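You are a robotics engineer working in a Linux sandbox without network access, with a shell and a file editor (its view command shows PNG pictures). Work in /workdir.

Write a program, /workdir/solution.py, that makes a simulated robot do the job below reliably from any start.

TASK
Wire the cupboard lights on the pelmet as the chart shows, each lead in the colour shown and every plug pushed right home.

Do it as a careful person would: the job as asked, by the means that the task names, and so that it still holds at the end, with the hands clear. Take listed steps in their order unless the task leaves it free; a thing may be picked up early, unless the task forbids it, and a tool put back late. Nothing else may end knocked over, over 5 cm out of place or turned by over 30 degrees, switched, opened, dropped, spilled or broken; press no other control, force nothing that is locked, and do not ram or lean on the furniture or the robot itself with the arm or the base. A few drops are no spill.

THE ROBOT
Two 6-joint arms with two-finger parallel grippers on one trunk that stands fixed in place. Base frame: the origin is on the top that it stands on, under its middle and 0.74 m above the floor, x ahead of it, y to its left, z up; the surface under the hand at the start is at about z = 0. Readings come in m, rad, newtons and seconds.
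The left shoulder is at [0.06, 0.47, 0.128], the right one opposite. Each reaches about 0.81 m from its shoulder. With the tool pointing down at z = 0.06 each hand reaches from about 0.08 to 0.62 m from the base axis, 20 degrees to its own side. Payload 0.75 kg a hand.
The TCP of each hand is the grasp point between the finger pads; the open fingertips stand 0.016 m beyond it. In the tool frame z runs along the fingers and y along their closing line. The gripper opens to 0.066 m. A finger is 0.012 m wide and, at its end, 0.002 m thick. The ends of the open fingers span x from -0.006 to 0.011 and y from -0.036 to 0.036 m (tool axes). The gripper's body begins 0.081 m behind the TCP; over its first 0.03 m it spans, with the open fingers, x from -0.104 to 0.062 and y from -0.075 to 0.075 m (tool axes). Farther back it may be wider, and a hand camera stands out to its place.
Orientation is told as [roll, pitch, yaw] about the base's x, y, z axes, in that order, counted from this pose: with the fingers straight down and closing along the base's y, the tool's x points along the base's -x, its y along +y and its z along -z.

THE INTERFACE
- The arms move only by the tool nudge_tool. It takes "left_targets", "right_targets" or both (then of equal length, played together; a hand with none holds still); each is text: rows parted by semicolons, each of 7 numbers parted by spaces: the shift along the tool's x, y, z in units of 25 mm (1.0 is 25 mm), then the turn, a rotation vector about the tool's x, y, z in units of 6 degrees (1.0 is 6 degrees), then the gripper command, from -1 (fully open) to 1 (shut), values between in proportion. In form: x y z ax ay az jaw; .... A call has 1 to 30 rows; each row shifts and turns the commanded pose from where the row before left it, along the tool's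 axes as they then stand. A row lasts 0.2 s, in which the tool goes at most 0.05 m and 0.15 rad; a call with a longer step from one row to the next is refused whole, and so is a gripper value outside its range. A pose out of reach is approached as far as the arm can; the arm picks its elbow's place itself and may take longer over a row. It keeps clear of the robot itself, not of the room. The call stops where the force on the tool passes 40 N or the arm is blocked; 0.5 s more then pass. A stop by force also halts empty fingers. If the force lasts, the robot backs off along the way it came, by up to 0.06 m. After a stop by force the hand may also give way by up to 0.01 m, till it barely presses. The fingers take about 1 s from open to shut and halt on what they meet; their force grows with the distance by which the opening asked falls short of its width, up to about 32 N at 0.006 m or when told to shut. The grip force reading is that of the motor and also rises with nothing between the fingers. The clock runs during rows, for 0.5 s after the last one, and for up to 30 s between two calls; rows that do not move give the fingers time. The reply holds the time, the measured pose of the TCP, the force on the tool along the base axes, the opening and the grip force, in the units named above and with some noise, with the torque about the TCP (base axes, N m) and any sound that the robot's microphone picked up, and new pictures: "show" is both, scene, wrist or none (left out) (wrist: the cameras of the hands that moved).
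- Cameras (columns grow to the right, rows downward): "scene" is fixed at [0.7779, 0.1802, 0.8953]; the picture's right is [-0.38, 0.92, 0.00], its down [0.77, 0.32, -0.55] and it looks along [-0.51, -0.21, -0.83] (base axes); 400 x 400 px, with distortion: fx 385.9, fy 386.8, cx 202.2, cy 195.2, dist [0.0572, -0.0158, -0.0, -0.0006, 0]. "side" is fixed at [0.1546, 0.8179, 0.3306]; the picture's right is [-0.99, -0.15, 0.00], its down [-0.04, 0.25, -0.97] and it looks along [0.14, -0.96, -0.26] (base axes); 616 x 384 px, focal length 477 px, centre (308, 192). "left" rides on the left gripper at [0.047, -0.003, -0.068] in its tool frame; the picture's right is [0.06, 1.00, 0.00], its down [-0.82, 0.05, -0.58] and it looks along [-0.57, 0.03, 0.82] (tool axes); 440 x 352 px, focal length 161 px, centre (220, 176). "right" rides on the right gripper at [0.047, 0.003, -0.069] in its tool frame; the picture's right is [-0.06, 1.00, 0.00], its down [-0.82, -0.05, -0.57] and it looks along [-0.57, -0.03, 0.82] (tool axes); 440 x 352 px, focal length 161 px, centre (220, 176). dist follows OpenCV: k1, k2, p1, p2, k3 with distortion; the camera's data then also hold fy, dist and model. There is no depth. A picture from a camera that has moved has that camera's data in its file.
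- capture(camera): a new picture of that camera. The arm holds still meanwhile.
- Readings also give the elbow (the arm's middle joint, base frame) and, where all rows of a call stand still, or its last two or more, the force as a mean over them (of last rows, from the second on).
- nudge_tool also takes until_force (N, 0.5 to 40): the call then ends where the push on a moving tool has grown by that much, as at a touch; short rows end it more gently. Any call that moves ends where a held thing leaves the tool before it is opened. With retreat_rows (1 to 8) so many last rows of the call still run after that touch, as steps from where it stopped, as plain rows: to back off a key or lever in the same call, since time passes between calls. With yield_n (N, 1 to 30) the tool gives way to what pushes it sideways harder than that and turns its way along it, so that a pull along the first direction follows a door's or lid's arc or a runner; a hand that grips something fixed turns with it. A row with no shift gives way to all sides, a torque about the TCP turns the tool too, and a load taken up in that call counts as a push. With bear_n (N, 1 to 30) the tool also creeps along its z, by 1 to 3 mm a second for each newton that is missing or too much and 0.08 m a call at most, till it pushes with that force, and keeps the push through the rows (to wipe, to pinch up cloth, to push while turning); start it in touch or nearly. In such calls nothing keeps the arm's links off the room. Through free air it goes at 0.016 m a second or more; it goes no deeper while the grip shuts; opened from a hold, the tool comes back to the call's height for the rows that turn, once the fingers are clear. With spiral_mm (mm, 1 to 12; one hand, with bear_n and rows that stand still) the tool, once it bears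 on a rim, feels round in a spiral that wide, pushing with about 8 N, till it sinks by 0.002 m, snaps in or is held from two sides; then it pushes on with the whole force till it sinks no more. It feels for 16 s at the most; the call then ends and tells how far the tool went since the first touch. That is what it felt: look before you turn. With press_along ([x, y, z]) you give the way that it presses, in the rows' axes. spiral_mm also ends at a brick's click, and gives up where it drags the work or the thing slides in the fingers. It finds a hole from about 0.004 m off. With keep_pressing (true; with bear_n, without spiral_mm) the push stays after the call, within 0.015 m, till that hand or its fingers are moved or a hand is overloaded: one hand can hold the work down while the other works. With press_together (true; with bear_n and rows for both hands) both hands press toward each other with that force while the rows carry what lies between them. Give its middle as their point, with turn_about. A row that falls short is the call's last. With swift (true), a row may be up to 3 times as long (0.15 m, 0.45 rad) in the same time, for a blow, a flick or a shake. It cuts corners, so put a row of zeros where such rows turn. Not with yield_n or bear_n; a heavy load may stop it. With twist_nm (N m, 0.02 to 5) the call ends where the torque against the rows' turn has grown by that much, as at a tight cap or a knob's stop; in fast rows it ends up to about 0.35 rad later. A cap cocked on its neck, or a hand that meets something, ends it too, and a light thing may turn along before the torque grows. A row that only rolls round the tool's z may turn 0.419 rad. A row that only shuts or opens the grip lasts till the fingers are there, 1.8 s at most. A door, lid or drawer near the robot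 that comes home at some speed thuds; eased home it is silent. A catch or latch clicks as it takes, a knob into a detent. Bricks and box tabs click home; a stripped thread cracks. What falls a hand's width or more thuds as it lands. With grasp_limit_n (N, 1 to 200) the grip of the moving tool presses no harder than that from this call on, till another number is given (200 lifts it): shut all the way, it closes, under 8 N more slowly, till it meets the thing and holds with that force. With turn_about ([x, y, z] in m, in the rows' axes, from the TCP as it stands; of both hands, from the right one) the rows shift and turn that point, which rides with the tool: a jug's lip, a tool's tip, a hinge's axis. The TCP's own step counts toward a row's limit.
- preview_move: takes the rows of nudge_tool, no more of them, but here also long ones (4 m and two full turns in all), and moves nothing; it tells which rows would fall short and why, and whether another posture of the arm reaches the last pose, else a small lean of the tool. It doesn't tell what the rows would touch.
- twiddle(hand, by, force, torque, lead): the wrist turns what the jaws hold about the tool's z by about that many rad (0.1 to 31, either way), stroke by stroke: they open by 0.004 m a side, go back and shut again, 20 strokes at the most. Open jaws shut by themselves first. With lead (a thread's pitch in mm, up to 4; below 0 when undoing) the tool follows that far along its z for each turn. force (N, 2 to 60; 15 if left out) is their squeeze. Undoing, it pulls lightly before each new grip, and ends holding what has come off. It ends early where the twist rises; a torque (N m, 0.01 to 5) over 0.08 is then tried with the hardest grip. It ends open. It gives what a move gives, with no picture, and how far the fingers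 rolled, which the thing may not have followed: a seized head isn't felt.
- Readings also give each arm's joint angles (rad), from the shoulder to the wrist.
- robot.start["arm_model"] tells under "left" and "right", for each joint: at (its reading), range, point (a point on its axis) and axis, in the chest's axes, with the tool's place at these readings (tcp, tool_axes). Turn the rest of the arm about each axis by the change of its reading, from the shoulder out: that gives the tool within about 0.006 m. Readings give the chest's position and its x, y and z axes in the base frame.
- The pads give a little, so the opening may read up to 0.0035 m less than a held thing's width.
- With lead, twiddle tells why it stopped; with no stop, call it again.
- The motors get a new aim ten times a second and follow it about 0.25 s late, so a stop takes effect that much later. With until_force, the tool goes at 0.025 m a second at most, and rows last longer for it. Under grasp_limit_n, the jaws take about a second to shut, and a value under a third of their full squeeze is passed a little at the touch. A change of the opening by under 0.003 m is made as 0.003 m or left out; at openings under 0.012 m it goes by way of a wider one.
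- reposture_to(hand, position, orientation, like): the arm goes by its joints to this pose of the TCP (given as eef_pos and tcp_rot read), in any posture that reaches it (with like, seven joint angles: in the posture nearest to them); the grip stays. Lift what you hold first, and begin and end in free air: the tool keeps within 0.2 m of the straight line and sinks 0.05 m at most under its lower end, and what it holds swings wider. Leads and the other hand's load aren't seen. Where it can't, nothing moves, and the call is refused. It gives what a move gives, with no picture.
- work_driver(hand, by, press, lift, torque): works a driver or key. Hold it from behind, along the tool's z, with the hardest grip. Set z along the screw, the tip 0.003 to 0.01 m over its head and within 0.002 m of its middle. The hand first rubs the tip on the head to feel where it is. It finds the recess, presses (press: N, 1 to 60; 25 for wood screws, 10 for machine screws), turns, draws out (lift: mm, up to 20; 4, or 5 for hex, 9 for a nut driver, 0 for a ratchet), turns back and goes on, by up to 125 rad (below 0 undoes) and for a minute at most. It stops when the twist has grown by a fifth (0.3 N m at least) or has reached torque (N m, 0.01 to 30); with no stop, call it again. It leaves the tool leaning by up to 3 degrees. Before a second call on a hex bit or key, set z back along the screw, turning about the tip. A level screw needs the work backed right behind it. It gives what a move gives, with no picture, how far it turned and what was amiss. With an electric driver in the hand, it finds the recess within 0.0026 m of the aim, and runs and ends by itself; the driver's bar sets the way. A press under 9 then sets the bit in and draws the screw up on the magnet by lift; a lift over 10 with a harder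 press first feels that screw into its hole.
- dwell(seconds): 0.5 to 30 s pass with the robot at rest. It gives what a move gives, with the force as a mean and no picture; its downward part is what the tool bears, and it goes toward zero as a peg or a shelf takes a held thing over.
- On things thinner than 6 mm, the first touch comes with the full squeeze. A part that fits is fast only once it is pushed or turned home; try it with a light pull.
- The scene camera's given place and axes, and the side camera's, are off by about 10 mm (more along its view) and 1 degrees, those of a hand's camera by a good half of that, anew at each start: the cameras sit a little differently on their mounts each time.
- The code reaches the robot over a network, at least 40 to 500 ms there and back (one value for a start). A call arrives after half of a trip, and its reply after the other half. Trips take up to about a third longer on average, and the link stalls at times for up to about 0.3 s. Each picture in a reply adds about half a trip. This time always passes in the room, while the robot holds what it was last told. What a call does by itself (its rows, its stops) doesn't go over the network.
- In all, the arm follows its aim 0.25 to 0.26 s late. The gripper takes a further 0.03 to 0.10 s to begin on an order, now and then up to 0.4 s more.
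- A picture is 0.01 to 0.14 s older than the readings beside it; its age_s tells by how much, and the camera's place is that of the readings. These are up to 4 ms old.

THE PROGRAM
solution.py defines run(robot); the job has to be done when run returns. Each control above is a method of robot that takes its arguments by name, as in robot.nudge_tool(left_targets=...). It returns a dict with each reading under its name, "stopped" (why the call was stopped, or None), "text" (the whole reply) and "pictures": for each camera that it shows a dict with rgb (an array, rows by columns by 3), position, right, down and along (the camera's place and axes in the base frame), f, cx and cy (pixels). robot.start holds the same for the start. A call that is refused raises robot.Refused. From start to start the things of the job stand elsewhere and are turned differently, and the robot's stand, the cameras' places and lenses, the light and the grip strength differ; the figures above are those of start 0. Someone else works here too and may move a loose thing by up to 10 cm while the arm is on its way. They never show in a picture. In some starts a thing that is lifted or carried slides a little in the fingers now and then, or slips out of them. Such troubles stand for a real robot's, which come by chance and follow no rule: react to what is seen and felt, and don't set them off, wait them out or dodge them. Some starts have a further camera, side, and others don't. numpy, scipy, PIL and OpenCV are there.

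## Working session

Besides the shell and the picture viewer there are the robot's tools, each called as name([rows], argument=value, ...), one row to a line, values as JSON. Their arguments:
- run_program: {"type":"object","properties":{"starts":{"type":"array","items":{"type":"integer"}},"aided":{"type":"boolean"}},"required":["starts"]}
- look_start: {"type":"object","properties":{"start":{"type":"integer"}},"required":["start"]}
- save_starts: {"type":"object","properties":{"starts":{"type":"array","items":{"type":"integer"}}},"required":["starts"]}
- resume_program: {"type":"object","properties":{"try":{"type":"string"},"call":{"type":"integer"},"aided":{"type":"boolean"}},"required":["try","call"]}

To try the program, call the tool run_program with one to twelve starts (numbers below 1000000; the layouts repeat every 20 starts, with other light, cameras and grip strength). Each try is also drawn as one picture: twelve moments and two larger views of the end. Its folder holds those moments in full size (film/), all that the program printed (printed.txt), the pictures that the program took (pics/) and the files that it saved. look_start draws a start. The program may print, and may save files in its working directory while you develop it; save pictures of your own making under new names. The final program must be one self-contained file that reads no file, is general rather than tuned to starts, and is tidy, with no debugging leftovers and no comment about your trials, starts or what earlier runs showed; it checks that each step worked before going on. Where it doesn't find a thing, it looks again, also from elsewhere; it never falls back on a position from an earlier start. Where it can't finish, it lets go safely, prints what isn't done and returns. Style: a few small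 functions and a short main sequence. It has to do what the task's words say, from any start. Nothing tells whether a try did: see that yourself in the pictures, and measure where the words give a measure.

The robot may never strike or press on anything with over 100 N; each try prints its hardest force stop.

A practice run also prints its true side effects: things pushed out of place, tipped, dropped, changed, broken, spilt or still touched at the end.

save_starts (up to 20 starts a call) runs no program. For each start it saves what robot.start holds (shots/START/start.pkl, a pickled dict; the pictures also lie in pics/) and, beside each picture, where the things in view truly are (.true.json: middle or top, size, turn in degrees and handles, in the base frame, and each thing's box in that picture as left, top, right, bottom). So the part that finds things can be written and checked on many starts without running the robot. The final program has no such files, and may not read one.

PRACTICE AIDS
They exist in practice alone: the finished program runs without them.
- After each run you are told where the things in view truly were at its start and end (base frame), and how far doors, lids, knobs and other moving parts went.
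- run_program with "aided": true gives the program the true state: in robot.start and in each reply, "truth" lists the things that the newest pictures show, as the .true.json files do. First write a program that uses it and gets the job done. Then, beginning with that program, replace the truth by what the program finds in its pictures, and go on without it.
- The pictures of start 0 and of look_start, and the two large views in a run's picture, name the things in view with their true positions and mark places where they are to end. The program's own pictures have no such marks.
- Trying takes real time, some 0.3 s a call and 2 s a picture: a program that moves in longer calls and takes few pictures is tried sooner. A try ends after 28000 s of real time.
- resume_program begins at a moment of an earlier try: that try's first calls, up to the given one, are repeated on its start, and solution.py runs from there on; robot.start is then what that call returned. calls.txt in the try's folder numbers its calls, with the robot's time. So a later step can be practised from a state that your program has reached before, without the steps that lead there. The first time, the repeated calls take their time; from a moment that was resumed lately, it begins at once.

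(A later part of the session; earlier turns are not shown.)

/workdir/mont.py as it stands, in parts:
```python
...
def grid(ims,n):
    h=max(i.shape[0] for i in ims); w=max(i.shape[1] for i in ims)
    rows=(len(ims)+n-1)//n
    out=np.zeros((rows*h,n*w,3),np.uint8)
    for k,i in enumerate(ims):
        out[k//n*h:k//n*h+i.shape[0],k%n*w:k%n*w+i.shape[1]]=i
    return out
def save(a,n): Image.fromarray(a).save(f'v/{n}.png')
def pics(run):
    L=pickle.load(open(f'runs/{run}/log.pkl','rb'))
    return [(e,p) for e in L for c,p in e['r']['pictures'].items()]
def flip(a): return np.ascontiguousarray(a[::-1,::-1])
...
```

View /workdir/v/a.png

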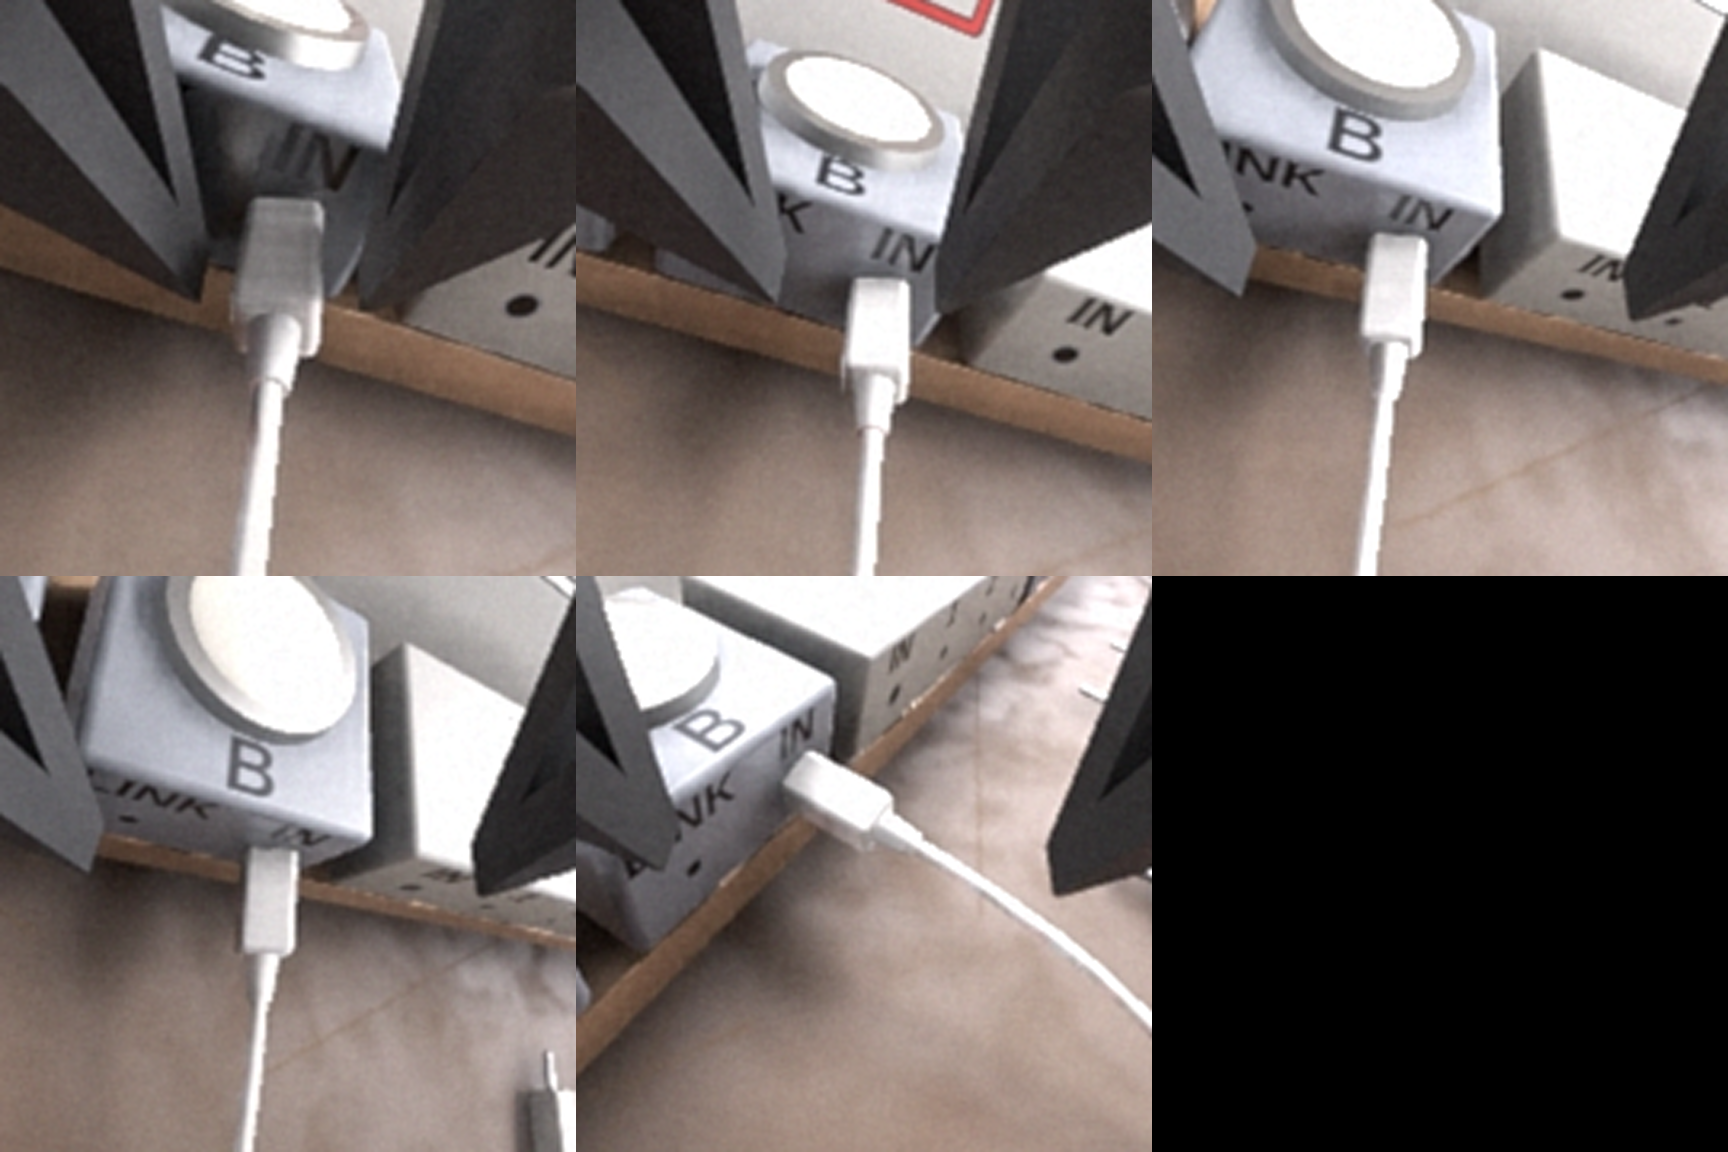

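```bash
cd /workdir && ls && cat explib.py && cat mont.py && cat kin.py && cat solution.py | tail -80
```

```text
an1.py
an2.py
explib.py
kin.py
mont.py
pics
runs
shots
solution.py
start0
v
import numpy as np, pickle, time, os
from scipy.spatial.transform import Rotation as Rot
R0=np.diag([-1.,1,-1])
def ori(rpy): return Rot.from_euler('xyz',rpy).as_matrix()@R0
def rv(v): return Rot.from_rotvec(v).as_matrix()
def lg(R): return Rot.from_matrix(R).as_rotvec()
LOG=[]; TXT=open("log.txt","w")
class Arm:
    def __init__(s,robot,side):
        s.r=robot; s.side=side; s.last=robot.start; s.jaw=-1; s.p,s.R=s.pose()
    def pose(s): return np.array(s.last[s.side+'_eef_pos']),ori(s.last[s.side+'_tcp_rot'])
    def send(s,rows,tag='',**k):
        t='; '.join(' '.join('%.4f'%v for v in r) for r in rows)
        s.last=s.r.nudge_tool(**{s.side+'_targets':t},**k)
        for w in rows: s.p=s.p+s.R@np.array(w[:3])*.025; s.R=s.R@rv(np.radians(np.array(w[3:6])*6))
        LOG.append(dict(side=s.side,rows=rows,k=k,r=s.last,p=s.p,R=s.R,tag=tag)); 
        L=s.last; sd=s.side
        print(len(LOG),tag,round(L['time_s'],2),s.p.round(4),L[sd+'_eef_pos'],L[sd+'_tcp_rot'],L[sd+'_force'],L[sd+'_width'],L[sd+'_finger_force'],L['stopped'],[l for l in L['text'].split('\n') if not l.startswith(('left','right','chest','time'))],file=TXT,flush=True)
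        return s.last
    def go(s,p,rpy=(0,0,0),step=0.025,hold=0,**k):
        p0,Ra=s.p,s.R; Rb=ori(rpy) if np.size(rpy)==3 else rpy; p=np.array(p,float)
        v=lg(Ra.T@Rb)
        n=int(max(1,np.ceil(np.linalg.norm(p-p0)/step),np.ceil(np.linalg.norm(v)/0.12)))
        rows=[]
        for i in range(n):
            Ri=Ra@rv(v*i/n)
            rows.append([*(Ri.T@(p-p0)/n/0.025),*(np.degrees(v/n)/6),s.jaw])
        rows+=[[0]*6+[s.jaw]]*hold
        return s.send(rows,**k)
    def grip(s,j,**k):
        s.jaw=j; return s.send([[0]*6+[j]],**k)
def dump(): pickle.dump(LOG,open('log.pkl','wb'))
def tr(a,name,near):
    T=[t for t in a.last.get('truth',[]) if t['name']==name]
    if T:
        t=min(T,key=lambda t:np.linalg.norm(np.array(t['centre'])-near)); print('    truth',t['centre'],t['yaw'],t['tilt'],file=TXT,flush=True); return np.array(t['centre'])
class Kin:
    def __init__(s,start,side):
        m=start['arm_model'][side]; c=np.array(start['chest position'])
        s.at=np.array(m['at'])[J6]; s.pt=np.array(m['point'])[J6]+c; s.ax=np.array(m['axis'])[J6]
        s.ax/=np.linalg.norm(s.ax,axis=1)[:,None]
        s.p=np.array(m['tcp'])+c; s.R=Rot.from_matrix(np.array(m['tool_axes']).T).as_matrix()
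    def fk(s,q):
        R=np.eye(3); t=np.zeros(3); A=[];P=[]
        for a,p,d in zip(s.ax,s.pt,q-s.at):
            a=R@a; p=R@p+t; A.append(a);P.append(p)
            D=rv(a*d); R=D@R; t=D@(t-p)+p
        p=R@s.p+t
        J=np.vstack([np.cross(A,p-np.array(P)).T,np.array(A).T])
        return p,R@s.R,J
    def ik(s,p,R,q):
        q=np.array(q,float)
        for _ in range(20):
            a,B,J=s.fk(q); e=np.r_[p-a,lg(R@B.T)]
            q=q+np.clip(np.linalg.solve(J.T@J+1e-6*np.eye(6),J.T@e),-.3,.3)
            if abs(e).max()<1e-6:break
        return q
J6=[0,1,3,4,5,6]

def hand_rot(yaw,pitch,roll): return rv([0,0,yaw])@rv([roll,0,0])@rv([0,-pitch,0])@R0
def path(a,poses,**k):
    rows=[];p,R=a.p,a.R
    for p1,R1 in poses:
        rows.append([*(R.T@(p1-p)/0.025),*(np.degrees(lg(R.T@R1))/6),a.jaw]); p,R=p1,R1
    return a.send(rows,**k)
KP=np.array([50,300,330,100,140,10.])
import sys,pickle,numpy as np,cv2
from PIL import Image
def load(s): return pickle.load(open(f'shots/{s}/start.pkl','rb'))
def up(a,k): return cv2.resize(a,None,fx=k,fy=k,interpolation=cv2.INTER_CUBIC)
def grid(ims,n):
    h=max(i.shape[0] for i in ims); w=max(i.shape[1] for i in ims)
    rows=(len(ims)+n-1)//n
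    out=np.zeros((rows*h,n*w,3),np.uint8)
    for k,i in enumerate(ims):
        out[k//n*h:k//n*h+i.shape[0],k%n*w:k%n*w+i.shape[1]]=i
    return out
def save(a,n): Image.fromarray(a).save(f'v/{n}.png')
def pics(run):
    L=pickle.load(open(f'runs/{run}/log.pkl','rb'))
    return [(e,p) for e in L for c,p in e['r']['pictures'].items()]
def flip(a): return np.ascontiguousarray(a[::-1,::-1])
import json
def loadpic(f):
    d=json.load(open(f[:-4]+'.json')); d={k:np.array(v) if isinstance(v,list) else v for k,v in d.items()}; d['rgb']=np.array(Image.open(f).convert('RGB')); return d
def ray(p,u,v):
    d=p['along']+p['right']*(u-p['cx'])/p['f']+p['down']*(v-p['cy'])/p['f']; return d/np.linalg.norm(d)
def tri(obs):
    A=np.zeros((3,3));b=np.zeros(3)
    for p,u,v in obs:
        d=ray(p,u,v);M=np.eye(3)-np.outer(d,d);A+=M;b+=M@p['position']
    return np.linalg.solve(A,b)
def proj(p,X):
    d=np.asarray(X)-p['position']; z=d@p['along']
    return np.stack([p['cx']+p['f']*(d@p['right'])/z-0.5,p['cy']+p['f']*(d@p['down'])/z-0.5],-1)
def rect(p,o,a,b,w,h):
    X=np.array(o)+np.arange(w)[None,:,None]*np.array(a)+np.arange(h)[:,None,None]*np.array(b)
    return cv2.remap(p['rgb'],proj(p,X).astype(np.float32),None,cv2.INTER_CUBIC)
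import numpy as np
from scipy.spatial.transform import Rotation as Rot
R0=np.diag([-1.,1,-1])
J6=[0,1,3,4,5,6]
def ori(rpy): return Rot.from_euler('xyz',rpy).as_matrix()@R0
def rv(v): return Rot.from_rotvec(v).as_matrix()
def lg(R): return Rot.from_matrix(R).as_rotvec()
class Kin:
    def __init__(s,start,side):
        m=start['arm_model'][side]; c=np.array(start['chest position'])
        s.at=np.array(m['at'])[J6]; s.pt=np.array(m['point'])[J6]+c; s.ax=np.array(m['axis'])[J6]
        s.ax/=np.linalg.norm(s.ax,axis=1)[:,None]
        s.p=np.array(m['tcp'])+c; s.R=Rot.from_matrix(np.array(m['tool_axes']).T).as_matrix()
    def fk(s,q):
        R=np.eye(3); t=np.zeros(3); A=[];P=[]
        for a,p,d in zip(s.ax,s.pt,q-s.at):
            a=R@a; p=R@p+t; A.append(a);P.append(p)
            D=rv(a*d); R=D@R; t=D@(t-p)+p
        p=R@s.p+t
        J=np.vstack([np.cross(A,p-np.array(P)).T,np.array(A).T])
        return p,R@s.R,J
    def ik(s,p,R,q):
        q=np.array(q,float)
        for _ in range(20):
            a,B,J=s.fk(q); e=np.r_[p-a,lg(R@B.T)]
            q=q+np.clip(np.linalg.solve(J.T@J+1e-6*np.eye(6),J.T@e),-.3,.3)
            if abs(e).max()<1e-6:break
        return q
def ori(rpy): return Rot.from_euler('xyz',rpy).as_matrix()@R0
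def rv(v): return Rot.from_rotvec(v).as_matrix()
def lg(R): return Rot.from_matrix(R).as_rotvec()
LOG=[]; TXT=open("log.txt","w")
class Arm:
    def __init__(s,robot,side):
        s.r=robot; s.side=side; s.last=robot.start; s.jaw=-1; s.p,s.R=s.pose()
    def pose(s): return np.array(s.last[s.side+'_eef_pos']),ori(s.last[s.side+'_tcp_rot'])
    def send(s,rows,tag='',**k):
        t='; '.join(' '.join('%.4f'%v for v in r) for r in rows)
        s.last=s.r.nudge_tool(**{s.side+'_targets':t},**k)
        for w in rows: s.p=s.p+s.R@np.array(w[:3])*.025; s.R=s.R@rv(np.radians(np.array(w[3:6])*6))
        LOG.append(dict(side=s.side,rows=rows,k=k,r=s.last,p=s.p,R=s.R,tag=tag)); 
        L=s.last; sd=s.side
        print(len(LOG),tag,round(L['time_s'],2),s.p.round(4),L[sd+'_eef_pos'],L[sd+'_tcp_rot'],L[sd+'_force'],L[sd+'_width'],L[sd+'_finger_force'],L['stopped'],[l for l in L['text'].split('\n') if not l.startswith(('left','right','chest','time'))],file=TXT,flush=True)
        return s.last
    def go(s,p,rpy=(0,0,0),step=0.025,hold=0,**k):
        p0,Ra=s.p,s.R; Rb=ori(rpy) if np.size(rpy)==3 else rpy; p=np.array(p,float)
        v=lg(Ra.T@Rb)
        n=int(max(1,np.ceil(np.linalg.norm(p-p0)/step),np.ceil(np.linalg.norm(v)/0.12)))
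        rows=[]
        for i in range(n):
            Ri=Ra@rv(v*i/n)
            rows.append([*(Ri.T@(p-p0)/n/0.025),*(np.degrees(v/n)/6),s.jaw])
        rows+=[[0]*6+[s.jaw]]*hold
        return s.send(rows,**k)
    def grip(s,j,**k):
        s.jaw=j; return s.send([[0]*6+[j]],**k)
def dump(): pickle.dump(LOG,open('log.pkl','wb'))
def tr(a,name,near):
    T=[t for t in a.last.get('truth',[]) if t['name']==name]
    if T:
        t=min(T,key=lambda t:np.linalg.norm(np.array(t['centre'])-near)); print('    truth',t['centre'],t['yaw'],t['tilt'],file=TXT,flush=True); return np.array(t['centre'])
class Kin:
    def __init__(s,start,side):
        m=start['arm_model'][side]; c=np.array(start['chest position'])
        s.at=np.array(m['at'])[J6]; s.pt=np.array(m['point'])[J6]+c; s.ax=np.array(m['axis'])[J6]
        s.ax/=np.linalg.norm(s.ax,axis=1)[:,None]
        s.p=np.array(m['tcp'])+c; s.R=Rot.from_matrix(np.array(m['tool_axes']).T).as_matrix()
    def fk(s,q):
        R=np.eye(3); t=np.zeros(3); A=[];P=[]
        for a,p,d in zip(s.ax,s.pt,q-s.at):
            a=R@a; p=R@p+t; A.append(a);P.append(p)
            D=rv(a*d); R=D@R; t=D@(t-p)+p
        p=R@s.p+t
        J=np.vstack([np.cross(A,p-np.array(P)).T,np.array(A).T])
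        return p,R@s.R,J
    def ik(s,p,R,q):
        q=np.array(q,float)
        for _ in range(20):
            a,B,J=s.fk(q); e=np.r_[p-a,lg(R@B.T)]
            q=q+np.clip(np.linalg.solve(J.T@J+1e-6*np.eye(6),J.T@e),-.3,.3)
            if abs(e).max()<1e-6:break
        return q
J6=[0,1,3,4,5,6]

def hand_rot(yaw,pitch,roll): return rv([0,0,yaw])@rv([roll,0,0])@rv([0,-pitch,0])@R0
def path(a,poses,**k):
    rows=[];p,R=a.p,a.R
    for p1,R1 in poses:
        rows.append([*(R.T@(p1-p)/0.025),*(np.degrees(lg(R.T@R1))/6),a.jaw]); p,R=p1,R1
    return a.send(rows,**k)
KP=np.array([50,300,330,100,140,10.])
def run(robot):
    a=Arm(robot,'left'); K=Kin(pickle.load(open('/workdir/shots/0/start.pkl','rb')),'left')
    a.jaw=1
    e=pickle.load(open('/workdir/runs/008_start0/log.pkl','rb'))[7]; a.p=e['p'];a.R=e['R']
    c=np.array([0.45,0,0.034])
    for i in range(8):
        a.go(a.p+[0.004,0,0],a.R,show='wrist',step=0.002); tr(a,'white plug',c)
        if a.last['stopped']: break
    a.p,a.R=a.pose() if a.last['stopped'] else (a.p,a.R)
    a.go(*a.pose(),hold=1)
    a.grip(0.2,show='wrist'); tr(a,'white plug',c)
    a.go(a.p-a.R[:,2]*0.04,a.R,show='wrist'); tr(a,'white plug',c)
    a.jaw=-1
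    a.go([0.445,0.0,0.07],hand_rot(0,0,-0.4),show='wrist',hold=1); tr(a,'white plug',c)
    a.go([0.455,0.02,0.075],hand_rot(0,-0.2,-0.55),show='wrist',hold=1); tr(a,'white plug',c)
    a.go([0.45,0.02,0.07],hand_rot(-1.2,0.2,0),show='wrist',hold=1); tr(a,'white plug',c)
    dump()
```

View /workdir/start0/pics/000_scene.png

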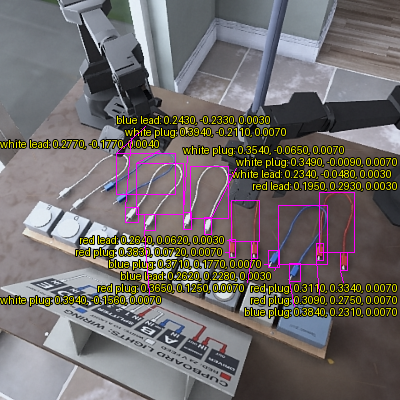

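```bash
cd /workdir && ls v runs runs/* | head -150; cat runs/008_start0/log.txt runs/009_start0/log.txt | cut -c1-260
```

```text
runs:
002_start0
003_start0
003_start1
003_start5
003_start7
004_start0
005_start0
006_start0
007_start0
008_start0
009_start0

runs/002_start0:
calls.txt
film
film.png
log.pkl
pics
printed.txt
solution.py

runs/003_start0:
calls.txt
film
film.png
log.pkl
pics
printed.txt
solution.py

runs/003_start1:
calls.txt
film
film.png
log.pkl
pics
printed.txt
solution.py

runs/003_start5:
calls.txt
film
film.png
log.pkl
pics
printed.txt
solution.py

runs/003_start7:
calls.txt
film
film.png
log.pkl
pics
printed.txt
solution.py

runs/004_start0:
calls.txt
film
film.png
log.pkl
log.txt
pics
printed.txt
solution.py

runs/005_start0:
calls.txt
film
film.png
log.pkl
log.txt
pics
printed.txt
solution.py

runs/006_start0:
calls.txt
film
film.png
log.pkl
log.txt
pics
printed.txt
solution.py

runs/007_start0:
calls.txt
film
film.png
log.pkl
log.txt
pics
printed.txt
solution.py

runs/008_start0:
calls.txt
film
film.png
log.pkl
log.txt
pics
printed.txt
solution.py

runs/009_start0:
calls.txt
film
film.png
log.pkl
log.txt
pics
printed.txt
solution.py

v:
a.png
b.png
c.png
h0.png
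h1.png
s0.png
s5.png
sc0.png
sc1.png
sc2.png
sc3.png
sd.png
1  23.7 [ 4.373e-01 -2.000e-04  4.280e-02] [0.4344, -0.0014, 0.0454] [-0.37, -0.326, 0.124] [-7.0, 8.6, 1.0] 0.0117 32.6 None []
    truth [0.438, -0.001, 0.034] -91.0 90
2  25.6 [ 0.4403 -0.0006  0.0428] [0.4361, -0.0016, 0.044] [-0.368, -0.325, 0.122] [-5.6, 7.2, -0.4] 0.0117 31.6 None []
    truth [0.44, -0.001, 0.033] -91.0 90
3  27.6 [ 0.4433 -0.001   0.0428] [0.4374, -0.0024, 0.0445] [-0.37, -0.327, 0.121] [-8.1, 8.8, 0.1] 0.0117 32.2 None []
    truth [0.441, -0.002, 0.033] -91.0 90
4  29.6 [ 0.4463 -0.0014  0.0428] [0.4396, -0.003, 0.0449] [-0.37, -0.325, 0.121] [-9.1, 11.0, 3.2] 0.0117 32.1 None []
    truth [0.444, -0.002, 0.034] -91.0 90
5 F=2 31.4 [0.4558 0.0057 0.0435] [0.4419, -0.0028, 0.0451] [-0.372, -0.323, 0.117] [-9.5, 8.1, 2.1] 0.0117 31.5 None []
    truth [0.446, -0.002, 0.034] -91.0 90
6 F=4 33.1 [0.4651 0.0131 0.0443] [0.4428, -0.0025, 0.0452] [-0.375, -0.323, 0.119] [-6.6, 0.7, -0.1] 0.0117 31.9 None []
    truth [0.447, -0.002, 0.034] -91.0 90
7 F=7 34.9 [0.4789 0.0245 0.0455] [0.4433, -0.0025, 0.045] [-0.375, -0.325, 0.117] [-10.1, 0.0, -1.4] 0.0117 31.9 None []
    truth [0.447, -0.002, 0.034] -92.0 90
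8 F=10 36.6 [0.4924 0.0363 0.0467] [0.4443, -0.0024, 0.045] [-0.377, -0.321, 0.119] [-14.0, 0.4, -2.7] 0.0117 31.9 None []
    truth [0.448, -0.002, 0.034] -91.0 90
9 F=14 38.4 [0.5098 0.0526 0.0483] [0.4454, -0.0025, 0.0452] [-0.379, -0.319, 0.124] [-16.4, -3.8, -0.7] 0.0117 32.2 None []
    truth [0.45, -0.002, 0.034] -91.0 90
10 F=18 40.1 [0.5266 0.0697 0.0499] [0.446, -0.0028, 0.045] [-0.379, -0.321, 0.126] [3.4, -2.7, -0.5] 0.0117 32.3 stopped in row 3 (left hand): the arm was blocked; the commanded pose is now the measured one ['stops so far: 1', 'stopped in row 3 (left hand): t
    truth [0.45, -0.002, 0.034] -91.0 90
1  38.4 [0.4964 0.0363 0.0467] [0.4458, -0.0026, 0.0451] [-0.375, -0.319, 0.123] [-19.7, 7.4, 1.7] 0.0117 32.2 None []
    truth [0.45, -0.002, 0.034] -91.0 90
2  40.2 [0.5004 0.0363 0.0467] [0.4498, -0.0027, 0.0451] [-0.375, -0.32, 0.125] [-21.4, 8.9, 2.0] 0.0117 31.8 None ['heard: snap']
    truth [0.454, -0.002, 0.034] -91.0 90
3  42.0 [0.5044 0.0363 0.0467] [0.4501, -0.003, 0.045] [-0.37, -0.311, 0.129] [-27.4, 14.9, 5.6] 0.0117 32.2 None []
    truth [0.454, -0.003, 0.034] -90.0 90
4  43.8 [0.5084 0.0363 0.0467] [0.4504, -0.003, 0.0448] [-0.363, -0.304, 0.124] [-31.5, 19.8, 8.1] 0.012 32.7 None []
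    truth [0.454, -0.003, 0.034] -90.0 90
5  45.3 [0.5124 0.0363 0.0467] [0.4507, -0.0033, 0.0447] [-0.358, -0.3, 0.123] [1.4, -1.1, 3.4] 0.012 31.5 stopped in row 3 (left hand): the force on the tool passed its limit at 40 N (the readings are from after the stop); the commanded pose is now the measur
    truth [0.454, -0.003, 0.034] -90.0 90
6  46.9 [ 0.4507 -0.0033  0.0447] [0.4507, -0.0033, 0.0447] [-0.358, -0.3, 0.123] [2.7, -3.1, 2.4] 0.012 31.8 None ['stops so far: 1, the hardest at 40 N']
7  48.2 [ 0.4507 -0.0033  0.0447] [0.4507, -0.0033, 0.0447] [-0.358, -0.3, 0.123] [1.5, -0.5, 0.7] 0.0269 0.0 None ['stops so far: 1, the hardest at 40 N']
    truth [0.454, -0.003, 0.034] -90.0 90
8  49.8 [0.438  0.0093 0.0805] [0.4389, 0.0104, 0.0715] [-0.353, -0.297, 0.124] [7.9, -9.3, -2.1] 0.0269 0.1 None ['stops so far: 1, the hardest at 40 N']
    truth [0.454, -0.003, 0.034] -90.0 90
9  51.8 [0.445 0.    0.07 ] [0.4435, 0.0027, 0.0732] [-0.401, -0.007, -0.003] [-8.8, 9.7, -1.2] 0.0658 0.0 None ['stops so far: 1, the hardest at 40 N']
    truth [0.454, -0.003, 0.034] -90.0 90
10  53.7 [0.455 0.02  0.075] [0.4548, 0.0212, 0.0773] [-0.562, 0.166, -0.1] [-10.7, 8.5, -0.5] 0.0658 0.1 None ['stops so far: 1, the hardest at 40 N']
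    truth [0.454, -0.003, 0.034] -90.0 90
11  57.3 [0.45 0.02 0.07] [0.4327, 0.0227, 0.0705] [-0.087, -0.136, -1.017] [-1.9, 2.9, -0.9] 0.0658 0.0 stopped in row 12 (left hand): the force on the tool passed its limit at 42 N (the readings are from after the stop); the commanded pose is now the measure
    truth [0.454, -0.003, 0.034] -90.0 90
```

```bash
cd /workdir && python -c "
from mont import *
for r in ['003_start0']:
    P=pics(r)
    for e,p in P: print(e['side'],e['p'].round(3),e['r'][e['side']+'_tcp_rot'],p['position'].round(3) if hasattr(p['position'],'round') else p['position'],p['f'],p.keys())
    save(grid([flip(p['rgb']) for e,p in P],4),'a')
"
```

```text
left [0.25 0.3  0.22] [0.0, 0.002, 0.002] [0.202 0.295 0.291] 160.7 dict_keys(['position', 'right', 'down', 'along', 'f', 'cx', 'cy', 'age_s', 'rgb'])
left [0.25 0.1  0.22] [-0.004, -0.003, -0.002] [0.2   0.1   0.289] 160.7 dict_keys(['position', 'right', 'down', 'along', 'f', 'cx', 'cy', 'age_s', 'rgb'])
left [0.33 0.08 0.18] [0.003, 0.0, 0.002] [0.279 0.079 0.25 ] 160.7 dict_keys(['position', 'right', 'down', 'along', 'f', 'cx', 'cy', 'age_s', 'rgb'])
left [0.33 0.28 0.18] [-0.002, 0.004, 0.002] [0.282 0.275 0.249] 160.7 dict_keys(['position', 'right', 'down', 'along', 'f', 'cx', 'cy', 'age_s', 'rgb'])
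left [0.3  0.25 0.25] [-0.007, 0.34, 0.0] [0.276 0.248 0.331] 160.7 dict_keys(['position', 'right', 'down', 'along', 'f', 'cx', 'cy', 'age_s', 'rgb'])
left [0.33 0.28 0.07] [-0.014, -0.347, 0.011] [0.263 0.274 0.124] 160.7 dict_keys(['position', 'right', 'down', 'along', 'f', 'cx', 'cy', 'age_s', 'rgb'])
left [0.33 0.2  0.07] [-0.007, -0.345, 0.002] [0.261 0.2   0.12 ] 160.7 dict_keys(['position', 'right', 'down', 'along', 'f', 'cx', 'cy', 'age_s', 'rgb'])
left [0.33 0.12 0.07] [-0.005, -0.349, 0.001] [0.26  0.118 0.121] 160.7 dict_keys(['position', 'right', 'down', 'along', 'f', 'cx', 'cy', 'age_s', 'rgb'])
left [0.33 0.04 0.07] [0.002, -0.353, -0.003] [0.261 0.039 0.121] 160.7 dict_keys(['position', 'right', 'down', 'along', 'f', 'cx', 'cy', 'age_s', 'rgb'])
left [ 0.33 -0.02  0.07] [0.0, -0.353, 0.003] [ 0.262 -0.022  0.122] 160.7 dict_keys(['position', 'right', 'down', 'along', 'f', 'cx', 'cy', 'age_s', 'rgb'])
right [ 0.25 -0.3   0.22] [0.004, 0.002, -0.004] [ 0.206 -0.298  0.29 ] 160.7 dict_keys(['position', 'right', 'down', 'along', 'f', 'cx', 'cy', 'age_s', 'rgb'])
right [ 0.25 -0.1   0.22] [0.002, -0.002, 0.002] [ 0.205 -0.099  0.29 ] 160.7 dict_keys(['position', 'right', 'down', 'along', 'f', 'cx', 'cy', 'age_s', 'rgb'])
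right [ 0.33 -0.08  0.18] [-0.004, 0.003, -0.006] [ 0.284 -0.078  0.253] 160.7 dict_keys(['position', 'right', 'down', 'along', 'f', 'cx', 'cy', 'age_s', 'rgb'])
right [ 0.33 -0.28  0.18] [-0.002, 0.011, -0.002] [ 0.287 -0.276  0.246] 160.7 dict_keys(['position', 'right', 'down', 'along', 'f', 'cx', 'cy', 'age_s', 'rgb'])
right [ 0.3  -0.25  0.25] [0.009, 0.344, 0.009] [ 0.28  -0.252  0.331] 160.7 dict_keys(['position', 'right', 'down', 'along', 'f', 'cx', 'cy', 'age_s', 'rgb'])
right [ 0.33 -0.28  0.07] [0.012, -0.35, -0.009] [ 0.262 -0.277  0.123] 160.7 dict_keys(['position', 'right', 'down', 'along', 'f', 'cx', 'cy', 'age_s', 'rgb'])
right [ 0.33 -0.2   0.07] [0.009, -0.351, -0.004] [ 0.262 -0.2    0.12 ] 160.7 dict_keys(['position', 'right', 'down', 'along', 'f', 'cx', 'cy', 'age_s', 'rgb'])
right [ 0.33 -0.12  0.07] [0.005, -0.353, 0.002] [ 0.261 -0.12   0.12 ] 160.7 dict_keys(['position', 'right', 'down', 'along', 'f', 'cx', 'cy', 'age_s', 'rgb'])
right [ 0.33 -0.04  0.07] [0.001, -0.354, 0.002] [ 0.261 -0.041  0.122] 160.7 dict_keys(['position', 'right', 'down', 'along', 'f', 'cx', 'cy', 'age_s', 'rgb'])
right [0.33 0.02 0.07] [0.002, -0.354, -0.004] [0.263 0.021 0.121] 160.7 dict_keys(['position', 'right', 'down', 'along', 'f', 'cx', 'cy', 'age_s', 'rgb'])
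```

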